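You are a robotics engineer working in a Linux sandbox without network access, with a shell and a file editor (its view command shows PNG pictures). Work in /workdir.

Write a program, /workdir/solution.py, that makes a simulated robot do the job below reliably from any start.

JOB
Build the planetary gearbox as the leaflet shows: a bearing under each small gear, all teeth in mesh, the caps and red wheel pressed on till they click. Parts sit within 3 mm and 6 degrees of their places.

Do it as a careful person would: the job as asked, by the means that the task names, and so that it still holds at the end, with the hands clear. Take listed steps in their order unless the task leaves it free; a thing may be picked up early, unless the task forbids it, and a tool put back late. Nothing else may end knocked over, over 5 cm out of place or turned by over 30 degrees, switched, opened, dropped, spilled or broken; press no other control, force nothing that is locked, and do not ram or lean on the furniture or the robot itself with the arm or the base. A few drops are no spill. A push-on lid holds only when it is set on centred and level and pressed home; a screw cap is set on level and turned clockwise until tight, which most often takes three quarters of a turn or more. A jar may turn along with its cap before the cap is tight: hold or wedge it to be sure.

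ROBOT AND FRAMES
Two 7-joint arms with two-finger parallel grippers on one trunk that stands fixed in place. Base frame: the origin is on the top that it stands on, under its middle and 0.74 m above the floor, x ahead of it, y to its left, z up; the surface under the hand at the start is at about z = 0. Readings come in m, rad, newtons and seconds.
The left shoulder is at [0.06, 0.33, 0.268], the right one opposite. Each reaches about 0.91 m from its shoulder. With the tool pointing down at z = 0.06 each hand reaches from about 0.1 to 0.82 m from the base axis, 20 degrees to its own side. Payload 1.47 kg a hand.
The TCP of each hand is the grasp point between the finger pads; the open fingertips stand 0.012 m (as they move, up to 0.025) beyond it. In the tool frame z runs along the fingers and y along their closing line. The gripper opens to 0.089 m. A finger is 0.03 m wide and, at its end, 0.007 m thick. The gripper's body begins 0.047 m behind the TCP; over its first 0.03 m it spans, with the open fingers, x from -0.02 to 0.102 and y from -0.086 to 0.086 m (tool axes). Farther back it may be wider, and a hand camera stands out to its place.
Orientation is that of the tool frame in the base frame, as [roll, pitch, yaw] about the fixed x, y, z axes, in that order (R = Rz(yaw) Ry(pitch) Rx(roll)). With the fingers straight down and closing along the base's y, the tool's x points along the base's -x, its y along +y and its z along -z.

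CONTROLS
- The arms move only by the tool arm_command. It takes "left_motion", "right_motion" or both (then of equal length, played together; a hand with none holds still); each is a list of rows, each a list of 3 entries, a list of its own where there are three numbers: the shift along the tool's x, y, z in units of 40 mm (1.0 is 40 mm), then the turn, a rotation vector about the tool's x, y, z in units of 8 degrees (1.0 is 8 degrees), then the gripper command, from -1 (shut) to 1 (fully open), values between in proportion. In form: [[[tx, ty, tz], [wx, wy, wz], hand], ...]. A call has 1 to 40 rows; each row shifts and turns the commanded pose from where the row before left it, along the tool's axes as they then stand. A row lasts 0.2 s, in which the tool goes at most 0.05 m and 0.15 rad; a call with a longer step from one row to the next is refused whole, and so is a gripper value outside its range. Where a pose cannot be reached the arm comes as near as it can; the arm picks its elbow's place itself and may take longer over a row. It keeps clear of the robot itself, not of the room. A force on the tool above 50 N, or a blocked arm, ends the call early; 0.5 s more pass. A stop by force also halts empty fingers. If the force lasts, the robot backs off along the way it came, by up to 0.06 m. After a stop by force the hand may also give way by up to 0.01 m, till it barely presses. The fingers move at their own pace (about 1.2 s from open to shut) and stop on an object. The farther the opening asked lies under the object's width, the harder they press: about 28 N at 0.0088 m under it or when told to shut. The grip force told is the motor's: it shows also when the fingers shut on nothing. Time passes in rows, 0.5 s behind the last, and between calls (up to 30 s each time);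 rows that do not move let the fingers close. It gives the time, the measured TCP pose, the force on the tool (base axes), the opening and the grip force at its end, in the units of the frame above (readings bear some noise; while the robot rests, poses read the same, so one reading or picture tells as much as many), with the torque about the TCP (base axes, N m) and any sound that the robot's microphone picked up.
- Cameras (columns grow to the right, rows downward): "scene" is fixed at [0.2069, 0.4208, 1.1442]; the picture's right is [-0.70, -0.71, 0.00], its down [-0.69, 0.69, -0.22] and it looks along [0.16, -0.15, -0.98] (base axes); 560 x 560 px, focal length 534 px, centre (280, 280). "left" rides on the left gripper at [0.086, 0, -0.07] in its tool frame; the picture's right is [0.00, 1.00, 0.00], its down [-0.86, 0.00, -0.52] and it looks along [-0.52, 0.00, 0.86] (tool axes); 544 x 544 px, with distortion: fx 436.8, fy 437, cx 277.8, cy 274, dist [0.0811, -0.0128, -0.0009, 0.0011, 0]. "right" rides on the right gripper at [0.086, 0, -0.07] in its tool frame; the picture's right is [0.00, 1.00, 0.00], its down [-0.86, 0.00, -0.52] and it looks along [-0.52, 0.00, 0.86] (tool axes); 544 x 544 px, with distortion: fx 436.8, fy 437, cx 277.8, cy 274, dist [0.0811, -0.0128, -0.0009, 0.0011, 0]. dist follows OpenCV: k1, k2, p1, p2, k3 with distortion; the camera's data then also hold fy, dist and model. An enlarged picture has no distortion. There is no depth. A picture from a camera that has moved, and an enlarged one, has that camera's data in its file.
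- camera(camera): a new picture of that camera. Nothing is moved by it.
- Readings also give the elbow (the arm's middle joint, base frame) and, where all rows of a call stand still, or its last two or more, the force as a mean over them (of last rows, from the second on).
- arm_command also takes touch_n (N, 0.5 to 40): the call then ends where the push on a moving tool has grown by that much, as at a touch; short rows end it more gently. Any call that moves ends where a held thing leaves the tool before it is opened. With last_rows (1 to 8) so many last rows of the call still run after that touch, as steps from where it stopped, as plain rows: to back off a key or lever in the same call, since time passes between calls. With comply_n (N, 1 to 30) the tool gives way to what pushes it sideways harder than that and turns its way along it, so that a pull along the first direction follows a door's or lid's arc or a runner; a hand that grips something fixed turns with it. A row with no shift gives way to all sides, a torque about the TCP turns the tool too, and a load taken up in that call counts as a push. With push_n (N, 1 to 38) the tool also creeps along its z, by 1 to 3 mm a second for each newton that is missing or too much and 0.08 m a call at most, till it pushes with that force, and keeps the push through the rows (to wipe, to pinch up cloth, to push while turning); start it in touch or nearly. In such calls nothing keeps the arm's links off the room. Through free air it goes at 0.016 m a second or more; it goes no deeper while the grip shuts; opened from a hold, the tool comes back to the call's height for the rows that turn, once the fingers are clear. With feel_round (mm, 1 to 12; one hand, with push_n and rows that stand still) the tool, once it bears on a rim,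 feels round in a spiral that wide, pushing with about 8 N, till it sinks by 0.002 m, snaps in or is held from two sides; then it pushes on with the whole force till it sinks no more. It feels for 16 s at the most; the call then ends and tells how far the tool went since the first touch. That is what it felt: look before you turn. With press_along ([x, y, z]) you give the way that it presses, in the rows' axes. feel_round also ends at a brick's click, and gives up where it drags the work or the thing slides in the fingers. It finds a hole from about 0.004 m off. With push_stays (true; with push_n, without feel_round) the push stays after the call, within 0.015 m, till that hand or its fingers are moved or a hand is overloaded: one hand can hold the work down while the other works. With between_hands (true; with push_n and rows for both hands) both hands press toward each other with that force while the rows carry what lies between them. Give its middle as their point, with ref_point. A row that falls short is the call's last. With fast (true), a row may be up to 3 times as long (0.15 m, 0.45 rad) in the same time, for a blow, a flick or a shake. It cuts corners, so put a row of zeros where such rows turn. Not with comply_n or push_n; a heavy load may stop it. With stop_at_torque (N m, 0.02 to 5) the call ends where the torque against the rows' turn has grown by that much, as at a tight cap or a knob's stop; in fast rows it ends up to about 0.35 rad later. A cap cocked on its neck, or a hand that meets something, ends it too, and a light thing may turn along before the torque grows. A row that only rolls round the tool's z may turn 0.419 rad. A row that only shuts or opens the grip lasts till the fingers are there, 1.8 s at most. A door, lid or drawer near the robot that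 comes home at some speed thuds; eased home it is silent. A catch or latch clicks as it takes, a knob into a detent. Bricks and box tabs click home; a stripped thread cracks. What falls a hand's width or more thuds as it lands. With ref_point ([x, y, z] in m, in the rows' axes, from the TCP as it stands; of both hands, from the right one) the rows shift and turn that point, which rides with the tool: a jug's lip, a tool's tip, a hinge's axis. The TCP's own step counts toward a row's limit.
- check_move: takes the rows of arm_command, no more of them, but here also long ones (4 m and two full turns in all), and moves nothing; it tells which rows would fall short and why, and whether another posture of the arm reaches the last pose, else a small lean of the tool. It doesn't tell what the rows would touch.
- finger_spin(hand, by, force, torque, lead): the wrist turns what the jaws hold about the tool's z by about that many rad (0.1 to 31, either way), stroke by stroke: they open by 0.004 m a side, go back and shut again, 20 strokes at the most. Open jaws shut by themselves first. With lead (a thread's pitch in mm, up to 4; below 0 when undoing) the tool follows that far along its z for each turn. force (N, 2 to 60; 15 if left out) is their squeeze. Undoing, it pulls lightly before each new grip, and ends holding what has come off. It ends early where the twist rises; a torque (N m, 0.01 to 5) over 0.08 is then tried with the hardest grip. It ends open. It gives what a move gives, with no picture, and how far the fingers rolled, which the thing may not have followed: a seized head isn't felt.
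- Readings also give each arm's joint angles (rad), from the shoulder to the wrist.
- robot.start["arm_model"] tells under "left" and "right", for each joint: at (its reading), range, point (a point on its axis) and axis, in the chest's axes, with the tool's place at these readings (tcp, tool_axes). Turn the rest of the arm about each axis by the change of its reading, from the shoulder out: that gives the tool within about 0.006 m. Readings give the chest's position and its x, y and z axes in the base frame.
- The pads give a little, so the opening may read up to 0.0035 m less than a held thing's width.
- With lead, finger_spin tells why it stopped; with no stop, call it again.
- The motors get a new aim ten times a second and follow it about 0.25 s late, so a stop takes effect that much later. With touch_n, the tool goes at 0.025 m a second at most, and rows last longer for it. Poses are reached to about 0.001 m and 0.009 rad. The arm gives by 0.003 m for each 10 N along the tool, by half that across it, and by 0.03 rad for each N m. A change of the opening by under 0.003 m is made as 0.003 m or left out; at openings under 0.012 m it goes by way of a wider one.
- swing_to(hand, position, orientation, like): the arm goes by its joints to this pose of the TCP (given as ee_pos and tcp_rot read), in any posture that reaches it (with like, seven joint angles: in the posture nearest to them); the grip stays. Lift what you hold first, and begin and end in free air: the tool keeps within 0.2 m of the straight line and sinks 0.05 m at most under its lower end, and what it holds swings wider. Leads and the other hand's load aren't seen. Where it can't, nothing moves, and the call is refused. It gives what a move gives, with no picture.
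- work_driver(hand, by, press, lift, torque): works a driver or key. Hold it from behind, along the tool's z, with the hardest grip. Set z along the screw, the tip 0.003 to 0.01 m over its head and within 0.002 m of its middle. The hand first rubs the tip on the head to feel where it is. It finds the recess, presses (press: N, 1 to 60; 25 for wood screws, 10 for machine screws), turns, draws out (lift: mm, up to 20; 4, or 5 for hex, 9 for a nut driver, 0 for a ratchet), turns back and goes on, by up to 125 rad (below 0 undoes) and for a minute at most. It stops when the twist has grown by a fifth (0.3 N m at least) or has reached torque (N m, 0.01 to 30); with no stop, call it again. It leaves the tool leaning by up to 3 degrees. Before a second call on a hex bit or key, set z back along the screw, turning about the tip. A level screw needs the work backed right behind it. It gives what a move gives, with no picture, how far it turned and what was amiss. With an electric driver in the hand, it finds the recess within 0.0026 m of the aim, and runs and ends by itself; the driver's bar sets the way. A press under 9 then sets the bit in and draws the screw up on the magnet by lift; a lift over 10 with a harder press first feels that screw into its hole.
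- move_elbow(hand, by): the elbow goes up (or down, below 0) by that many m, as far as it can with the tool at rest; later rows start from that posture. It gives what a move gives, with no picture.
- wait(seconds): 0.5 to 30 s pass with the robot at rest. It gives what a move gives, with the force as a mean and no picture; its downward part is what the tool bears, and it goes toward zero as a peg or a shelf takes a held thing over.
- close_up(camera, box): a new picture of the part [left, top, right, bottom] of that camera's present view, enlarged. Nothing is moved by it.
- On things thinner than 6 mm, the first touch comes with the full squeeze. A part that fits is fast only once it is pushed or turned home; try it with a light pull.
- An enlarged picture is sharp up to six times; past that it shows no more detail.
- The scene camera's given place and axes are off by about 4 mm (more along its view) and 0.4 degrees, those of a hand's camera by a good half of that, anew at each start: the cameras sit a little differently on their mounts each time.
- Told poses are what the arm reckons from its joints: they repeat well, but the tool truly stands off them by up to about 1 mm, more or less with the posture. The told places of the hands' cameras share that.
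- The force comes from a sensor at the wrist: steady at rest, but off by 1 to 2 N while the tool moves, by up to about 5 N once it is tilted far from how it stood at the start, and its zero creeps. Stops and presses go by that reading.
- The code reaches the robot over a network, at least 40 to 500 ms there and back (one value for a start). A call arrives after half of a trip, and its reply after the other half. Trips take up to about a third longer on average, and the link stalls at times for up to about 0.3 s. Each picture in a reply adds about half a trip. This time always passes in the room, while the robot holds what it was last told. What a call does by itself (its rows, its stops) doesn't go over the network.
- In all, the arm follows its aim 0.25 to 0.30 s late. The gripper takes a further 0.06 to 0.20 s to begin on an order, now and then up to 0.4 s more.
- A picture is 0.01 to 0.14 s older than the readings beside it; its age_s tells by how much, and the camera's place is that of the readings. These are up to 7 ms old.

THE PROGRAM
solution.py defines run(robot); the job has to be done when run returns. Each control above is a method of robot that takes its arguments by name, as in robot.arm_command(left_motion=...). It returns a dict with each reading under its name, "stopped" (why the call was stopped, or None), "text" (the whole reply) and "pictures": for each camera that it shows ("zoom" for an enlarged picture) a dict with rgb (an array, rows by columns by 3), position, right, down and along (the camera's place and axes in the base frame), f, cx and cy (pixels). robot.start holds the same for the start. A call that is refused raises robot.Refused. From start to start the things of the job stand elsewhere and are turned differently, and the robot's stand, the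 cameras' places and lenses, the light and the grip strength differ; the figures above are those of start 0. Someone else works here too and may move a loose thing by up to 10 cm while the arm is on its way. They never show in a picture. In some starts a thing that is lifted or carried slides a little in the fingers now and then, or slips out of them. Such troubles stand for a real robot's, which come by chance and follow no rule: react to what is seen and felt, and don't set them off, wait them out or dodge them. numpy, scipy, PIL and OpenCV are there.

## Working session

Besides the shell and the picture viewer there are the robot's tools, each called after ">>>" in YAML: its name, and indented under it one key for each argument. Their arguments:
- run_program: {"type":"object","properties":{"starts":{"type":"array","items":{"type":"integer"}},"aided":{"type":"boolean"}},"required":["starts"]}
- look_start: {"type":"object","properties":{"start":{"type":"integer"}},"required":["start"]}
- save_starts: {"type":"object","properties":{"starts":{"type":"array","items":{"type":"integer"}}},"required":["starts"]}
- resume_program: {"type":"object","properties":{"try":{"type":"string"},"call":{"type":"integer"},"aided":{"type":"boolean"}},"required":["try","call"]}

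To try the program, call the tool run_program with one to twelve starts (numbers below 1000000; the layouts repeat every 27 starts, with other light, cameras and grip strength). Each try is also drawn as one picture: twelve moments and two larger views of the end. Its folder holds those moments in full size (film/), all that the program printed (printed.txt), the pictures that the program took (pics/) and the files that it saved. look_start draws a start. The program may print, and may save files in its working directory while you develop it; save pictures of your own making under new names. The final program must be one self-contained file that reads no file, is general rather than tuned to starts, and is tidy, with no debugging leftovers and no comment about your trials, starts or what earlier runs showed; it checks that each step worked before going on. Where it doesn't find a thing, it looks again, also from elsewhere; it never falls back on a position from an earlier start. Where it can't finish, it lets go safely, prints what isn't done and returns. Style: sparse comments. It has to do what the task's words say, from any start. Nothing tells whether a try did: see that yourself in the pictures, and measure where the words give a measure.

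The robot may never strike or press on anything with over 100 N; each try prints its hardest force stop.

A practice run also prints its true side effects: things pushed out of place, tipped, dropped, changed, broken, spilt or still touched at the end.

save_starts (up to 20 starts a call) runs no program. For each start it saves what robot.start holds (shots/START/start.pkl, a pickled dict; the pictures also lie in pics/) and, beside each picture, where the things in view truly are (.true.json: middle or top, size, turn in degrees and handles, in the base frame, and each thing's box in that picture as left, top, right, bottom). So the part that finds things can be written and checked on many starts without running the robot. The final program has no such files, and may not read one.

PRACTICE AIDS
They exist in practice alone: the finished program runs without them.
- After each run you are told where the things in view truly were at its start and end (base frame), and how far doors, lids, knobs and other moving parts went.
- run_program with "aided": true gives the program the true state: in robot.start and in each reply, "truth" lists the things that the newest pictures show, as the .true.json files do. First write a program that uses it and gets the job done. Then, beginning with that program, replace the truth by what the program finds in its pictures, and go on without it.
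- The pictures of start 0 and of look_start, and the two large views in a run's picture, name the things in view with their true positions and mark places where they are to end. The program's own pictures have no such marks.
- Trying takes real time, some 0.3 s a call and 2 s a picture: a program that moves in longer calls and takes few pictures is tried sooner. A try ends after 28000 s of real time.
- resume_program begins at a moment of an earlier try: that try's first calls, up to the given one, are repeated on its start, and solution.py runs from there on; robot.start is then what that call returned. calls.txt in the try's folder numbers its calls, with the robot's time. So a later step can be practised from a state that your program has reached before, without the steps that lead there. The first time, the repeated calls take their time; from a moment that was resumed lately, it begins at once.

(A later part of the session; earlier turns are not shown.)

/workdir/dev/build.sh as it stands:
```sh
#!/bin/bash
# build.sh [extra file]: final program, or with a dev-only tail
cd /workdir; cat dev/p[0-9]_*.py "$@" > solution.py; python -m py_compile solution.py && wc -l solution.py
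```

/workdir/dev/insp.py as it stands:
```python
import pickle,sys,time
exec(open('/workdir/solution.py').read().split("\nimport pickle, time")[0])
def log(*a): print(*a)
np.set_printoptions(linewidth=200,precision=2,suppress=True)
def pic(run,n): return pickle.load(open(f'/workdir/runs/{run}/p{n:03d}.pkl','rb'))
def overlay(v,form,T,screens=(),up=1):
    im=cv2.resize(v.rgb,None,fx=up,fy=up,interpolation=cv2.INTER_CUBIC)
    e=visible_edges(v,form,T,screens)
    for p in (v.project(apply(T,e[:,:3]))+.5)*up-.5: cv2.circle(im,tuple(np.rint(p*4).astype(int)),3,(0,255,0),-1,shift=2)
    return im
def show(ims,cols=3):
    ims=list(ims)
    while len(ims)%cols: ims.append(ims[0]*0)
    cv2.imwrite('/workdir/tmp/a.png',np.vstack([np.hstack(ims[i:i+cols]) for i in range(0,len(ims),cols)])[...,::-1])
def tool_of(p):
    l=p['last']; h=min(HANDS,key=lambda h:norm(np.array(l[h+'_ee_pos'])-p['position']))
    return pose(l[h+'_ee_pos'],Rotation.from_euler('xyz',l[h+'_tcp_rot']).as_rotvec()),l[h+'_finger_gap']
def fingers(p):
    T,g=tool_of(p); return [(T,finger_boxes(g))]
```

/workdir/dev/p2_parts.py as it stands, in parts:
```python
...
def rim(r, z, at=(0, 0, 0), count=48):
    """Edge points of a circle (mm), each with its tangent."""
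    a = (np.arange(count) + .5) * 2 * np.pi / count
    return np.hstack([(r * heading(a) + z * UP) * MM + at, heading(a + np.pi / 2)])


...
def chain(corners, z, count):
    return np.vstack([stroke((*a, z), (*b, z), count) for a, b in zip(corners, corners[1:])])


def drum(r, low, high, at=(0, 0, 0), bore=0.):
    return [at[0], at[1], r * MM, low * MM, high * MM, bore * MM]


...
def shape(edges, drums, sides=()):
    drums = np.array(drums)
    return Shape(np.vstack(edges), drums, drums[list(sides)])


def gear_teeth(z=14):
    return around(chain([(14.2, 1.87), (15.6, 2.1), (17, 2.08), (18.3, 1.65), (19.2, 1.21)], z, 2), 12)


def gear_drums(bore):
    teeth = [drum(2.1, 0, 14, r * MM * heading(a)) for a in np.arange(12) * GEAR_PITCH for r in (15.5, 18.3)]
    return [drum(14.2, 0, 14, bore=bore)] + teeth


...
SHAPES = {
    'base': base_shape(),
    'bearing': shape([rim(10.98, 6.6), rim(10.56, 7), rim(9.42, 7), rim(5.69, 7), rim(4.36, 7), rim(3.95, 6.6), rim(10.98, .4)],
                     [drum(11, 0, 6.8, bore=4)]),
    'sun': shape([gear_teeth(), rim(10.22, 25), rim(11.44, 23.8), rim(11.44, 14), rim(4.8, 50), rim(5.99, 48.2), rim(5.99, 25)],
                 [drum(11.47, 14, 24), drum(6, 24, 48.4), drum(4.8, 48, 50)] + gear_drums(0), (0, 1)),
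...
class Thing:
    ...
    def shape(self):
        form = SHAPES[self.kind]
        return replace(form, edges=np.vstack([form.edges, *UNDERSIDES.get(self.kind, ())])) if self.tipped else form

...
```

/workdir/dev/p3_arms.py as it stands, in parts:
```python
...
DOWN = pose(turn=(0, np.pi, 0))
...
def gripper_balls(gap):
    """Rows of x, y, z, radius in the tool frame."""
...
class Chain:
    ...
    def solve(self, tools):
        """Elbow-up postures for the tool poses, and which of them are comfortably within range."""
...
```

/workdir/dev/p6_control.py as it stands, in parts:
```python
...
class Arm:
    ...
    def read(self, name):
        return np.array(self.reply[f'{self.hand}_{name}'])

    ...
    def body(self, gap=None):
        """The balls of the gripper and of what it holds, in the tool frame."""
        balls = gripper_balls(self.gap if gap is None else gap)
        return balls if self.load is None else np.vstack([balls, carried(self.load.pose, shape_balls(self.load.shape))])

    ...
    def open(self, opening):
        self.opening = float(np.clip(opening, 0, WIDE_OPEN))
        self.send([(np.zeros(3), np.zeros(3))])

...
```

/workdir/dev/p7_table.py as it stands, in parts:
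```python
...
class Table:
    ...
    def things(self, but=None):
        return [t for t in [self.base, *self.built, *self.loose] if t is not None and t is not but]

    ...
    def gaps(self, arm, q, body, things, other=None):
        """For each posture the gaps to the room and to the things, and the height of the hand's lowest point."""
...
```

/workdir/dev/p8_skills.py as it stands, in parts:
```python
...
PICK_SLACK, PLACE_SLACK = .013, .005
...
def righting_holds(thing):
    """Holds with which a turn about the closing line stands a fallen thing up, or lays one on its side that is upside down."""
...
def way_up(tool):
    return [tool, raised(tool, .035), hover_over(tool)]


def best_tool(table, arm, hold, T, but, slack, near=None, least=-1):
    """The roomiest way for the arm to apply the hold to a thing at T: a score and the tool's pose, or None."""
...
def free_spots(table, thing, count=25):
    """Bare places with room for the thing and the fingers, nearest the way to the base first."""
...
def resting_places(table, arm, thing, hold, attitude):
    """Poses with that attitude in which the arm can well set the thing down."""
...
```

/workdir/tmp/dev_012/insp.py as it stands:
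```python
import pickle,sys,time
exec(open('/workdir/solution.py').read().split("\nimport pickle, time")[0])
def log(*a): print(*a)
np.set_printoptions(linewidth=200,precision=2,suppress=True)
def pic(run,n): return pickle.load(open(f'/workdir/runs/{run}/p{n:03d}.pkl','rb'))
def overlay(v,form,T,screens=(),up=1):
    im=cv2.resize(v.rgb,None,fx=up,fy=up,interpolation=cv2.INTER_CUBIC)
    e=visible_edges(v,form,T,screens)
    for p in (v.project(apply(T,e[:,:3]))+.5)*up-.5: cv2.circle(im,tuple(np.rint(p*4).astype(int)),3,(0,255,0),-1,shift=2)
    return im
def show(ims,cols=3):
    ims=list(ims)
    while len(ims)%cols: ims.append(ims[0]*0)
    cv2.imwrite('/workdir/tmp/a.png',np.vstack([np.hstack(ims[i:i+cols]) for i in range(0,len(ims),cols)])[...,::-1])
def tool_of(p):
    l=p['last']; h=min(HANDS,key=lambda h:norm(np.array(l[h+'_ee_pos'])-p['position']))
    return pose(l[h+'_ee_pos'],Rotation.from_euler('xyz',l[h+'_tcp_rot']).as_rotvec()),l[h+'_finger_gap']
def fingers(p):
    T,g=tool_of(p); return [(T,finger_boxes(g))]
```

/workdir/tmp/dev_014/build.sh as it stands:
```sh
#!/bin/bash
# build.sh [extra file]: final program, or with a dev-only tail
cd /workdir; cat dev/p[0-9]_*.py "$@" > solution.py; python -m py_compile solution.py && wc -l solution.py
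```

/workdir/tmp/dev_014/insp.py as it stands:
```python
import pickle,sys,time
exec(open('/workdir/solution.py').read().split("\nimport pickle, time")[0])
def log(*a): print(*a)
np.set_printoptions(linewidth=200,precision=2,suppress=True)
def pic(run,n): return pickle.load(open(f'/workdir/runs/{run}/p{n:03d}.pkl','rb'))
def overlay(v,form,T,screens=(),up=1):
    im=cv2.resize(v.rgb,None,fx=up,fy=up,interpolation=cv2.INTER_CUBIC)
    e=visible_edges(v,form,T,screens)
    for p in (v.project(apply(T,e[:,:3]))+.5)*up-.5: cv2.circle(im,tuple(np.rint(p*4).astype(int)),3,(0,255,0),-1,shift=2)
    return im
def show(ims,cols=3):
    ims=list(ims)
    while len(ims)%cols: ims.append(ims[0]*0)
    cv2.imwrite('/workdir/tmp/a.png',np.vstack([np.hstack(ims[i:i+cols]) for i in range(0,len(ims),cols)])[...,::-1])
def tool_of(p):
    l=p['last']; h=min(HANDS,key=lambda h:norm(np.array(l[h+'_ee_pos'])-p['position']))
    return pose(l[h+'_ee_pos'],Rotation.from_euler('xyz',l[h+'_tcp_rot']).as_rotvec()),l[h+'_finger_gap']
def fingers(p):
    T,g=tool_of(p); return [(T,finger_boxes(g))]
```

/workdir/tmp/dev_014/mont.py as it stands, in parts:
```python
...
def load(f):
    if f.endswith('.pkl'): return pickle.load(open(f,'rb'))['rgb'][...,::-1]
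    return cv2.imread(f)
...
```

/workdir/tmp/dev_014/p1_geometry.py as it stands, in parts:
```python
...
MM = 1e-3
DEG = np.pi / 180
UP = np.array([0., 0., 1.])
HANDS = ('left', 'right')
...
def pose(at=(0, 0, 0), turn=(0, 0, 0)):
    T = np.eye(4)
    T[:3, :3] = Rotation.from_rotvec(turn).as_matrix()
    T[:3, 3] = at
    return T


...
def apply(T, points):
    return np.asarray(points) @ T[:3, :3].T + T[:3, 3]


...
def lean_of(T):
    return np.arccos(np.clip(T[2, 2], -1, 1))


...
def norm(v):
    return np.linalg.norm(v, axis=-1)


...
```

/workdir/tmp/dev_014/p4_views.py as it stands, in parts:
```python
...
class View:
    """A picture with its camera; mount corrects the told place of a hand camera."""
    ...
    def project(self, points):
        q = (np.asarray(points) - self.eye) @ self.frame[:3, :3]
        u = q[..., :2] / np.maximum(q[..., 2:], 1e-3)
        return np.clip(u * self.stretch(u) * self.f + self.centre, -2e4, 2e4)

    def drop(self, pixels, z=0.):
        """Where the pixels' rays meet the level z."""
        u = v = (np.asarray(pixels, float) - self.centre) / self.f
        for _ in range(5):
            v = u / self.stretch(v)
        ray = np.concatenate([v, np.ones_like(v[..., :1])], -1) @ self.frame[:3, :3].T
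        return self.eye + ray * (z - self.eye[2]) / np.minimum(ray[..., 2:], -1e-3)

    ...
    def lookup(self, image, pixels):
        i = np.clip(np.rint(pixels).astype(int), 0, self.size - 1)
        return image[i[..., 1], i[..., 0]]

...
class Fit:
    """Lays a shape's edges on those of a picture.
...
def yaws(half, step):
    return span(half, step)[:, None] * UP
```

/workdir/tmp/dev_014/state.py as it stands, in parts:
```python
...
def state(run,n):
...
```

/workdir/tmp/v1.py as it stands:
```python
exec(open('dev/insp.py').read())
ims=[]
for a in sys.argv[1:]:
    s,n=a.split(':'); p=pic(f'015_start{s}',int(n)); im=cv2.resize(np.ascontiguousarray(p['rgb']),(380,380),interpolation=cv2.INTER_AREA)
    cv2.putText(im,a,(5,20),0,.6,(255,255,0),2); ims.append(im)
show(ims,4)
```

View /workdir/tmp/a.png

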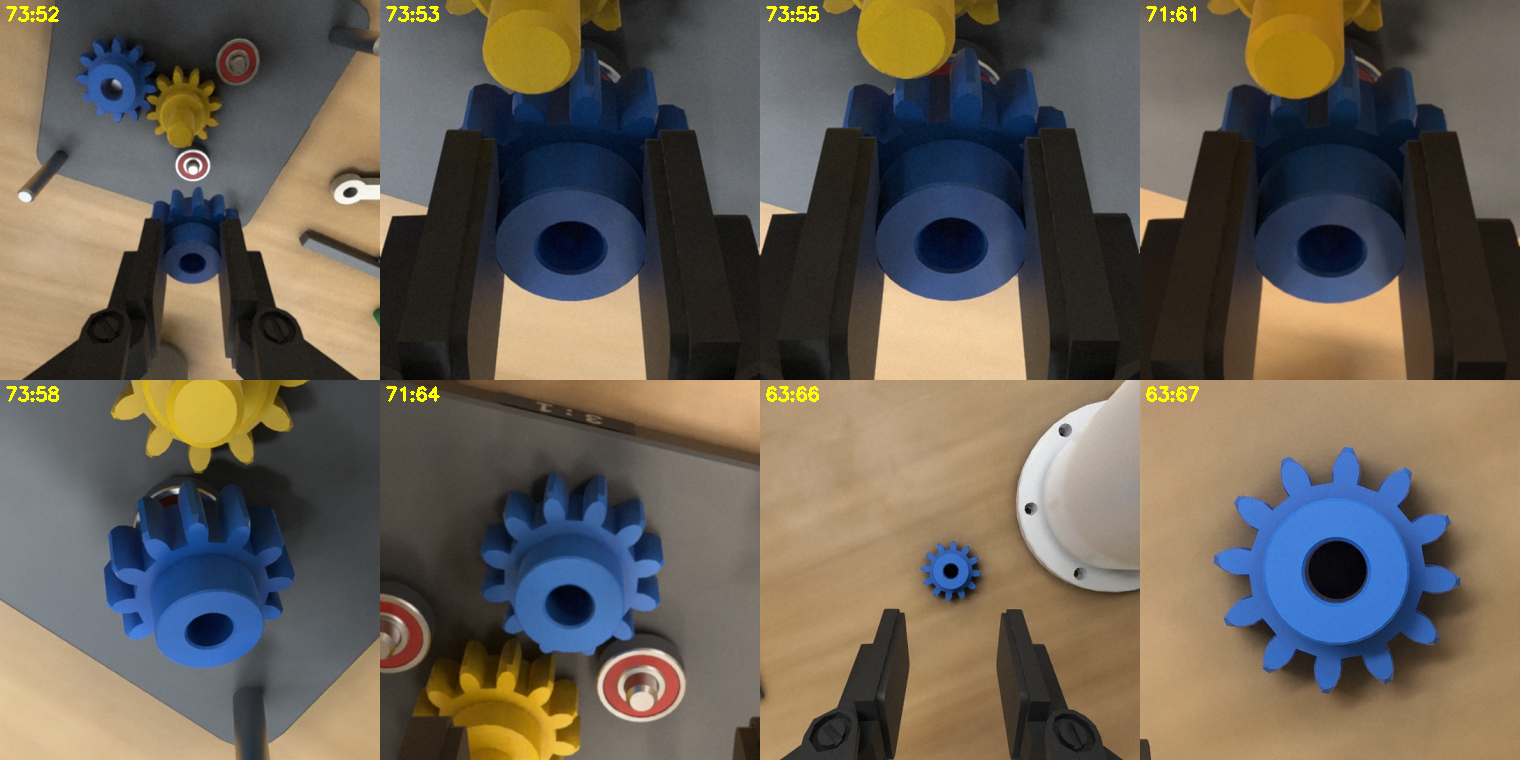

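```bash
cd /workdir; export OMP_NUM_THREADS=1 OPENBLAS_NUM_THREADS=1; ls runs/015_start{72,68,79,77}/t*.pkl | tr '\n' ' '; cat > tmp/t30.py <<'EOF'
exec(open('dev/state.py').read())
for run,n,kind in (('015_start72',157,'sun'),('015_start68',475,'cap'),('015_start79',216,'planet')):
    T=state(run,n); th=[t for t in T.loose if t.kind==kind and t.tipped]
    print(run,[(t.middle,lean_of(t.pose)/DEG) for t in th], 'spots',len(free_spots(T,th[0])) if th else None)
    if not th: continue
    thing=th[0]
    for hold,after in list(righting_holds(thing))[:5]:
        tool=thing.pose@hold.tool
        for arm in T.arms:
            q,f=arm.chain.solve(way_up(tool)); body=gripper_balls(hold.width+PICK_SLACK)
            r,t,_=T.gaps(arm,q,body,T.things(thing)); fl=T.gaps(arm,q,body[body[:,2]<-.02],[])[2]
            found=best_tool(T,arm,hold,thing.pose,thing,PICK_SLACK)
            if f.any(): print(arm.hand,'pitch',round(lean_of(tool@DOWN)/DEG),'after lean',round(lean_of(after)/DEG),'tool after',round(lean_of(after@hold.tool@DOWN)/DEG),f,q[0],r/MM,t/MM,fl[0]/MM,found and found[0], len(list(resting_places(T,arm,thing,hold,after))))
EOF
python tmp/t30.py
```

```text
runs/015_start68/t282.pkl runs/015_start68/t294.pkl runs/015_start68/t316.pkl runs/015_start68/t400.pkl runs/015_start68/t468.pkl runs/015_start68/t475.pkl runs/015_start68/t480.pkl runs/015_start68/t489.pkl runs/015_start68/t82.pkl runs/015_start72/t126.pkl runs/015_start72/t130.pkl runs/015_start72/t155.pkl runs/015_start72/t157.pkl runs/015_start72/t164.pkl runs/015_start72/t168.pkl runs/015_start72/t172.pkl runs/015_start72/t176.pkl runs/015_start72/t180.pkl runs/015_start72/t184.pkl runs/015_start72/t68.pkl runs/015_start77/t123.pkl runs/015_start77/t131.pkl runs/015_start77/t176.pkl runs/015_start77/t214.pkl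 runs/015_start77/t222.pkl runs/015_start77/t230.pkl runs/015_start77/t238.pkl runs/015_start77/t95.pkl runs/015_start79/t109.pkl runs/015_start79/t196.pkl runs/015_start79/t200.pkl runs/015_start79/t210.pkl runs/015_start79/t216.pkl runs/015_start79/t251.pkl runs/015_start79/t298.pkl runs/015_start79/t333.pkl runs/015_start79/t76.pkl 015_start72 [] spots None
015_start68 [] spots None
015_start79 [(array([0.27, 0.56, 0.01]), np.float64(179.87599015894793))] spots 25
left pitch 58 after lean 90 tool after 148 [False False  True] [-0.49  0.59  0.    2.02 -0.41  1.5   2.9 ] [ 67.76 102.76 151.39] [1000. 1000. 1000.] 27.820397979129122 None 0
left pitch 58 after lean 90 tool after 148 [ True  True  True] [-1.32  0.46  0.    2.25  0.66  1.35 -2.84] [ 67.76 102.76 151.39] [1000. 1000. 1000.] 27.820397979129336 1.9178810098549621 0
```

```bash
cd /workdir; export OMP_NUM_THREADS=1 OPENBLAS_NUM_THREADS=1; dev/build.sh dev/e_log.py; cat > tmp/t31.py <<'EOF'
exec(open('dev/insp.py').read())
import glob
def mount(run,p):
    s=pickle.load(open(sorted(glob.glob(f'runs/{run}/t*.pkl'))[0],'rb')); l=p['last']
    i=int(np.argmin([norm(np.array(l[h+'_ee_pos'])-p['position']) for h in HANDS])); return s['arms'][i][2]
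for run,n,kind,edges,drums in (('015_start63',131,'cap',[rim(8.95,.95),rim(8.95,12.4)],[drum(8.95,.9,12.4)]),('015_start79',67,'planet',[gear_teeth(0)],gear_drums(0))):
    p=pic(run,n); v=View(p,mount(run,p)); H=SHAPES[kind].height
    c=v.drop(v.size/2,H/2); T=pose(c*(1,1,0)+H*UP,(np.pi,0,0))
    f=shape(edges,drums,(0,) if kind=='cap' else ())
    T,q=Fit(v,f,T,(.005,.005,1e-5,1e-5,1e-5,.3 if kind!='cap' else 1e-6)).solve((.005,.005,0),yaws(.26,.03) if kind!='cap' else [(0,0,0)])
    print(kind,q,T[:3,3]/MM)
    g=cv2.GaussianBlur(v.rgb.astype(np.float32),(0,0),.8)
    rs=np.arange(3,14,.1); prof=np.array([v.lookup(g,v.project(apply(T,rim(r,0,count=90)[:,:3]))) for r in rs])
    d=norm(prof[2:]-prof[:-2]).mean(1)
    print([(round(rs[i+1],1),round(float(d[i]),1)) for i in range(1,len(d)-1) if d[i]>d[i-1] and d[i]>d[i+1] and d[i]>2.5])
seen=set()
for f in sorted(glob.glob('runs/015_start*/p*.pkl'))[::3]:
    for t in pickle.load(open(f,'rb'))['truth'] or []:
        if t.get('tilt',0)>4:
            k=(f[14:16],t['name'],t['tilt'],t['centre'][2])
            if k not in seen: seen.add(k); print(k,f[-7:-4],end='; ')
EOF
python tmp/t31.py | sed 's/np.float64//g'
```

```text
2052 solution.py
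cap 0.7127385891117874 [ 548.55 -321.57   15.  ]
[((3.8), 17.6), ((4.6), 20.6), ((5.3), 52.6), ((8.6), 41.5), ((9.8), 4.3), ((10.1), 3.9), ((10.4), 3.3), ((10.9), 2.8), ((11.3), 2.9), ((11.5), 2.7), ((11.8), 2.7), ((12.1), 2.5), ((12.5), 2.8), ((13.0), 3.1), ((13.2), 3.1), ((13.6), 3.6)]
planet 0.9681615790210714 [269.15 559.71  24.8 ]
[((3.5), 4.1), ((3.8), 3.6), ((4.1), 3.9), ((4.7), 4.0), ((5.0), 4.7), ((5.3), 4.5), ((5.5), 4.5), ((5.9), 3.9), ((6.1), 4.4), ((6.3), 4.4), ((6.6), 4.7), ((7.4), 6.7), ((7.7), 8.9), ((8.0), 10.3), ((8.9), 2.8), ((9.3), 2.6), ((9.7), 2.6), ((10.0), 2.8), ((10.6), 17.0), ((11.4), 10.3), ((12.1), 26.8)]
('61', 'ball bearing', 123, 0.015) 028; ('63', 'ring gear', 6, 0.014) 079; ('63', 'spacer', 90, 0.007) 091; ('63', 'locking cap', 180, 0.008) 130; ('64', 'planet gear', 130, 0.016) 061; ('68', 'spacer', 90, 0.007) 088; ('68', 'spacer', 180, 0.103) 094; ('71', 'ball bearing', 180, 0.004) 035; ('71', 'ball bearing', 180, 0.018) 038; ('71', 'spacer', 90, 0.007) 092; ('72', 'ball bearing', 179, 0.038) 027; ('72', 'ball bearing', 180, 0.018) 030; ('72', 'sun gear', 112, 0.014) 051; ('73', 'cover frame', 5, 0.012) 002; ('73', 'planet gear', 20, 0.031) 056; ('73', 'planet gear', 20, 0.03) 062; ('73', 'planet gear', 5, 0.055) 062; ('73', 'planet gear', 5, 0.091) 065; ('73', 'planet gear', 5, 0.056) 071; ('73', 'planet gear', 7, 0.092) 074; ('73', 'planet gear', 6, 0.092) 086; ('73', 'planet gear', 5, 0.092) 107; ('73', 'planet gear', 21, 0.03) 122; ('74', 'cover frame', 5, 0.011) 003; ('74', 'spacer', 90, 0.007) 108; ('74', 'spacer', 180, 0.015) 126; ('74', 'spacer', 180, 0.082) 129; ('74', 'spacer', 180, 0.027) 132; ('74', 'locking cap', 86, 0.009) 180; ('74', 'locking cap', 90, 0.009) 186; ('78', 'cover frame', 6, 0.012) 002; ('78', 'planet gear',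 130, 0.016) 050; ('79', 'planet gear', 180, 0.013) 065; ('80', 'ball bearing', 180, 0.004) 024; 
```

```bash
cd /workdir; export OMP_NUM_THREADS=1 OPENBLAS_NUM_THREADS=1; python tmp/v1.py 80:24 80:25 61:27 61:28 63:79 63:91 74:108 74:180; python - <<'EOF'
import pickle
for s,n in ((80,24),(61,28),(63,79)):
  p=pickle.load(open(f'/workdir/runs/015_start{s}/p{n:03d}.pkl','rb'))
  print([(t['name'],t['centre'],t.get('tilt')) for t in p['truth'] if 'bearing' in t['name'] or 'ring' in t['name']])
EOF
```

```text
[('ball bearing', [0.536, 0.317, 0.004], 180), ('ball bearing', [0.552, 0.291, 0.016], 0), ('ball bearing', [0.529, 0.258, 0.016], 0), ('ball bearing', [0.304, 0.203, 0.018], 0), ('ring gear', [0.393, 0.357, 0.008], 0)]
[('ball bearing', [0.578, 0.257, 0.016], 0), ('ball bearing', [0.565, 0.246, 0.015], 123), ('ball bearing', [0.378, 0.186, 0.018], 0), ('ball bearing', [0.347, 0.204, 0.018], 0), ('ring gear', [0.431, 0.402, 0.008], 0)]
[('ball bearing', [0.285, -0.103, 0.018], 0), ('ball bearing', [0.345, -0.086, 0.018], 0), ('ball bearing', [0.32, -0.112, 0.018], 0), ('ball bearing', [0.329, -0.146, 0.018], 0), ('ring gear', [0.213, -0.031, 0.014], 6)]
```

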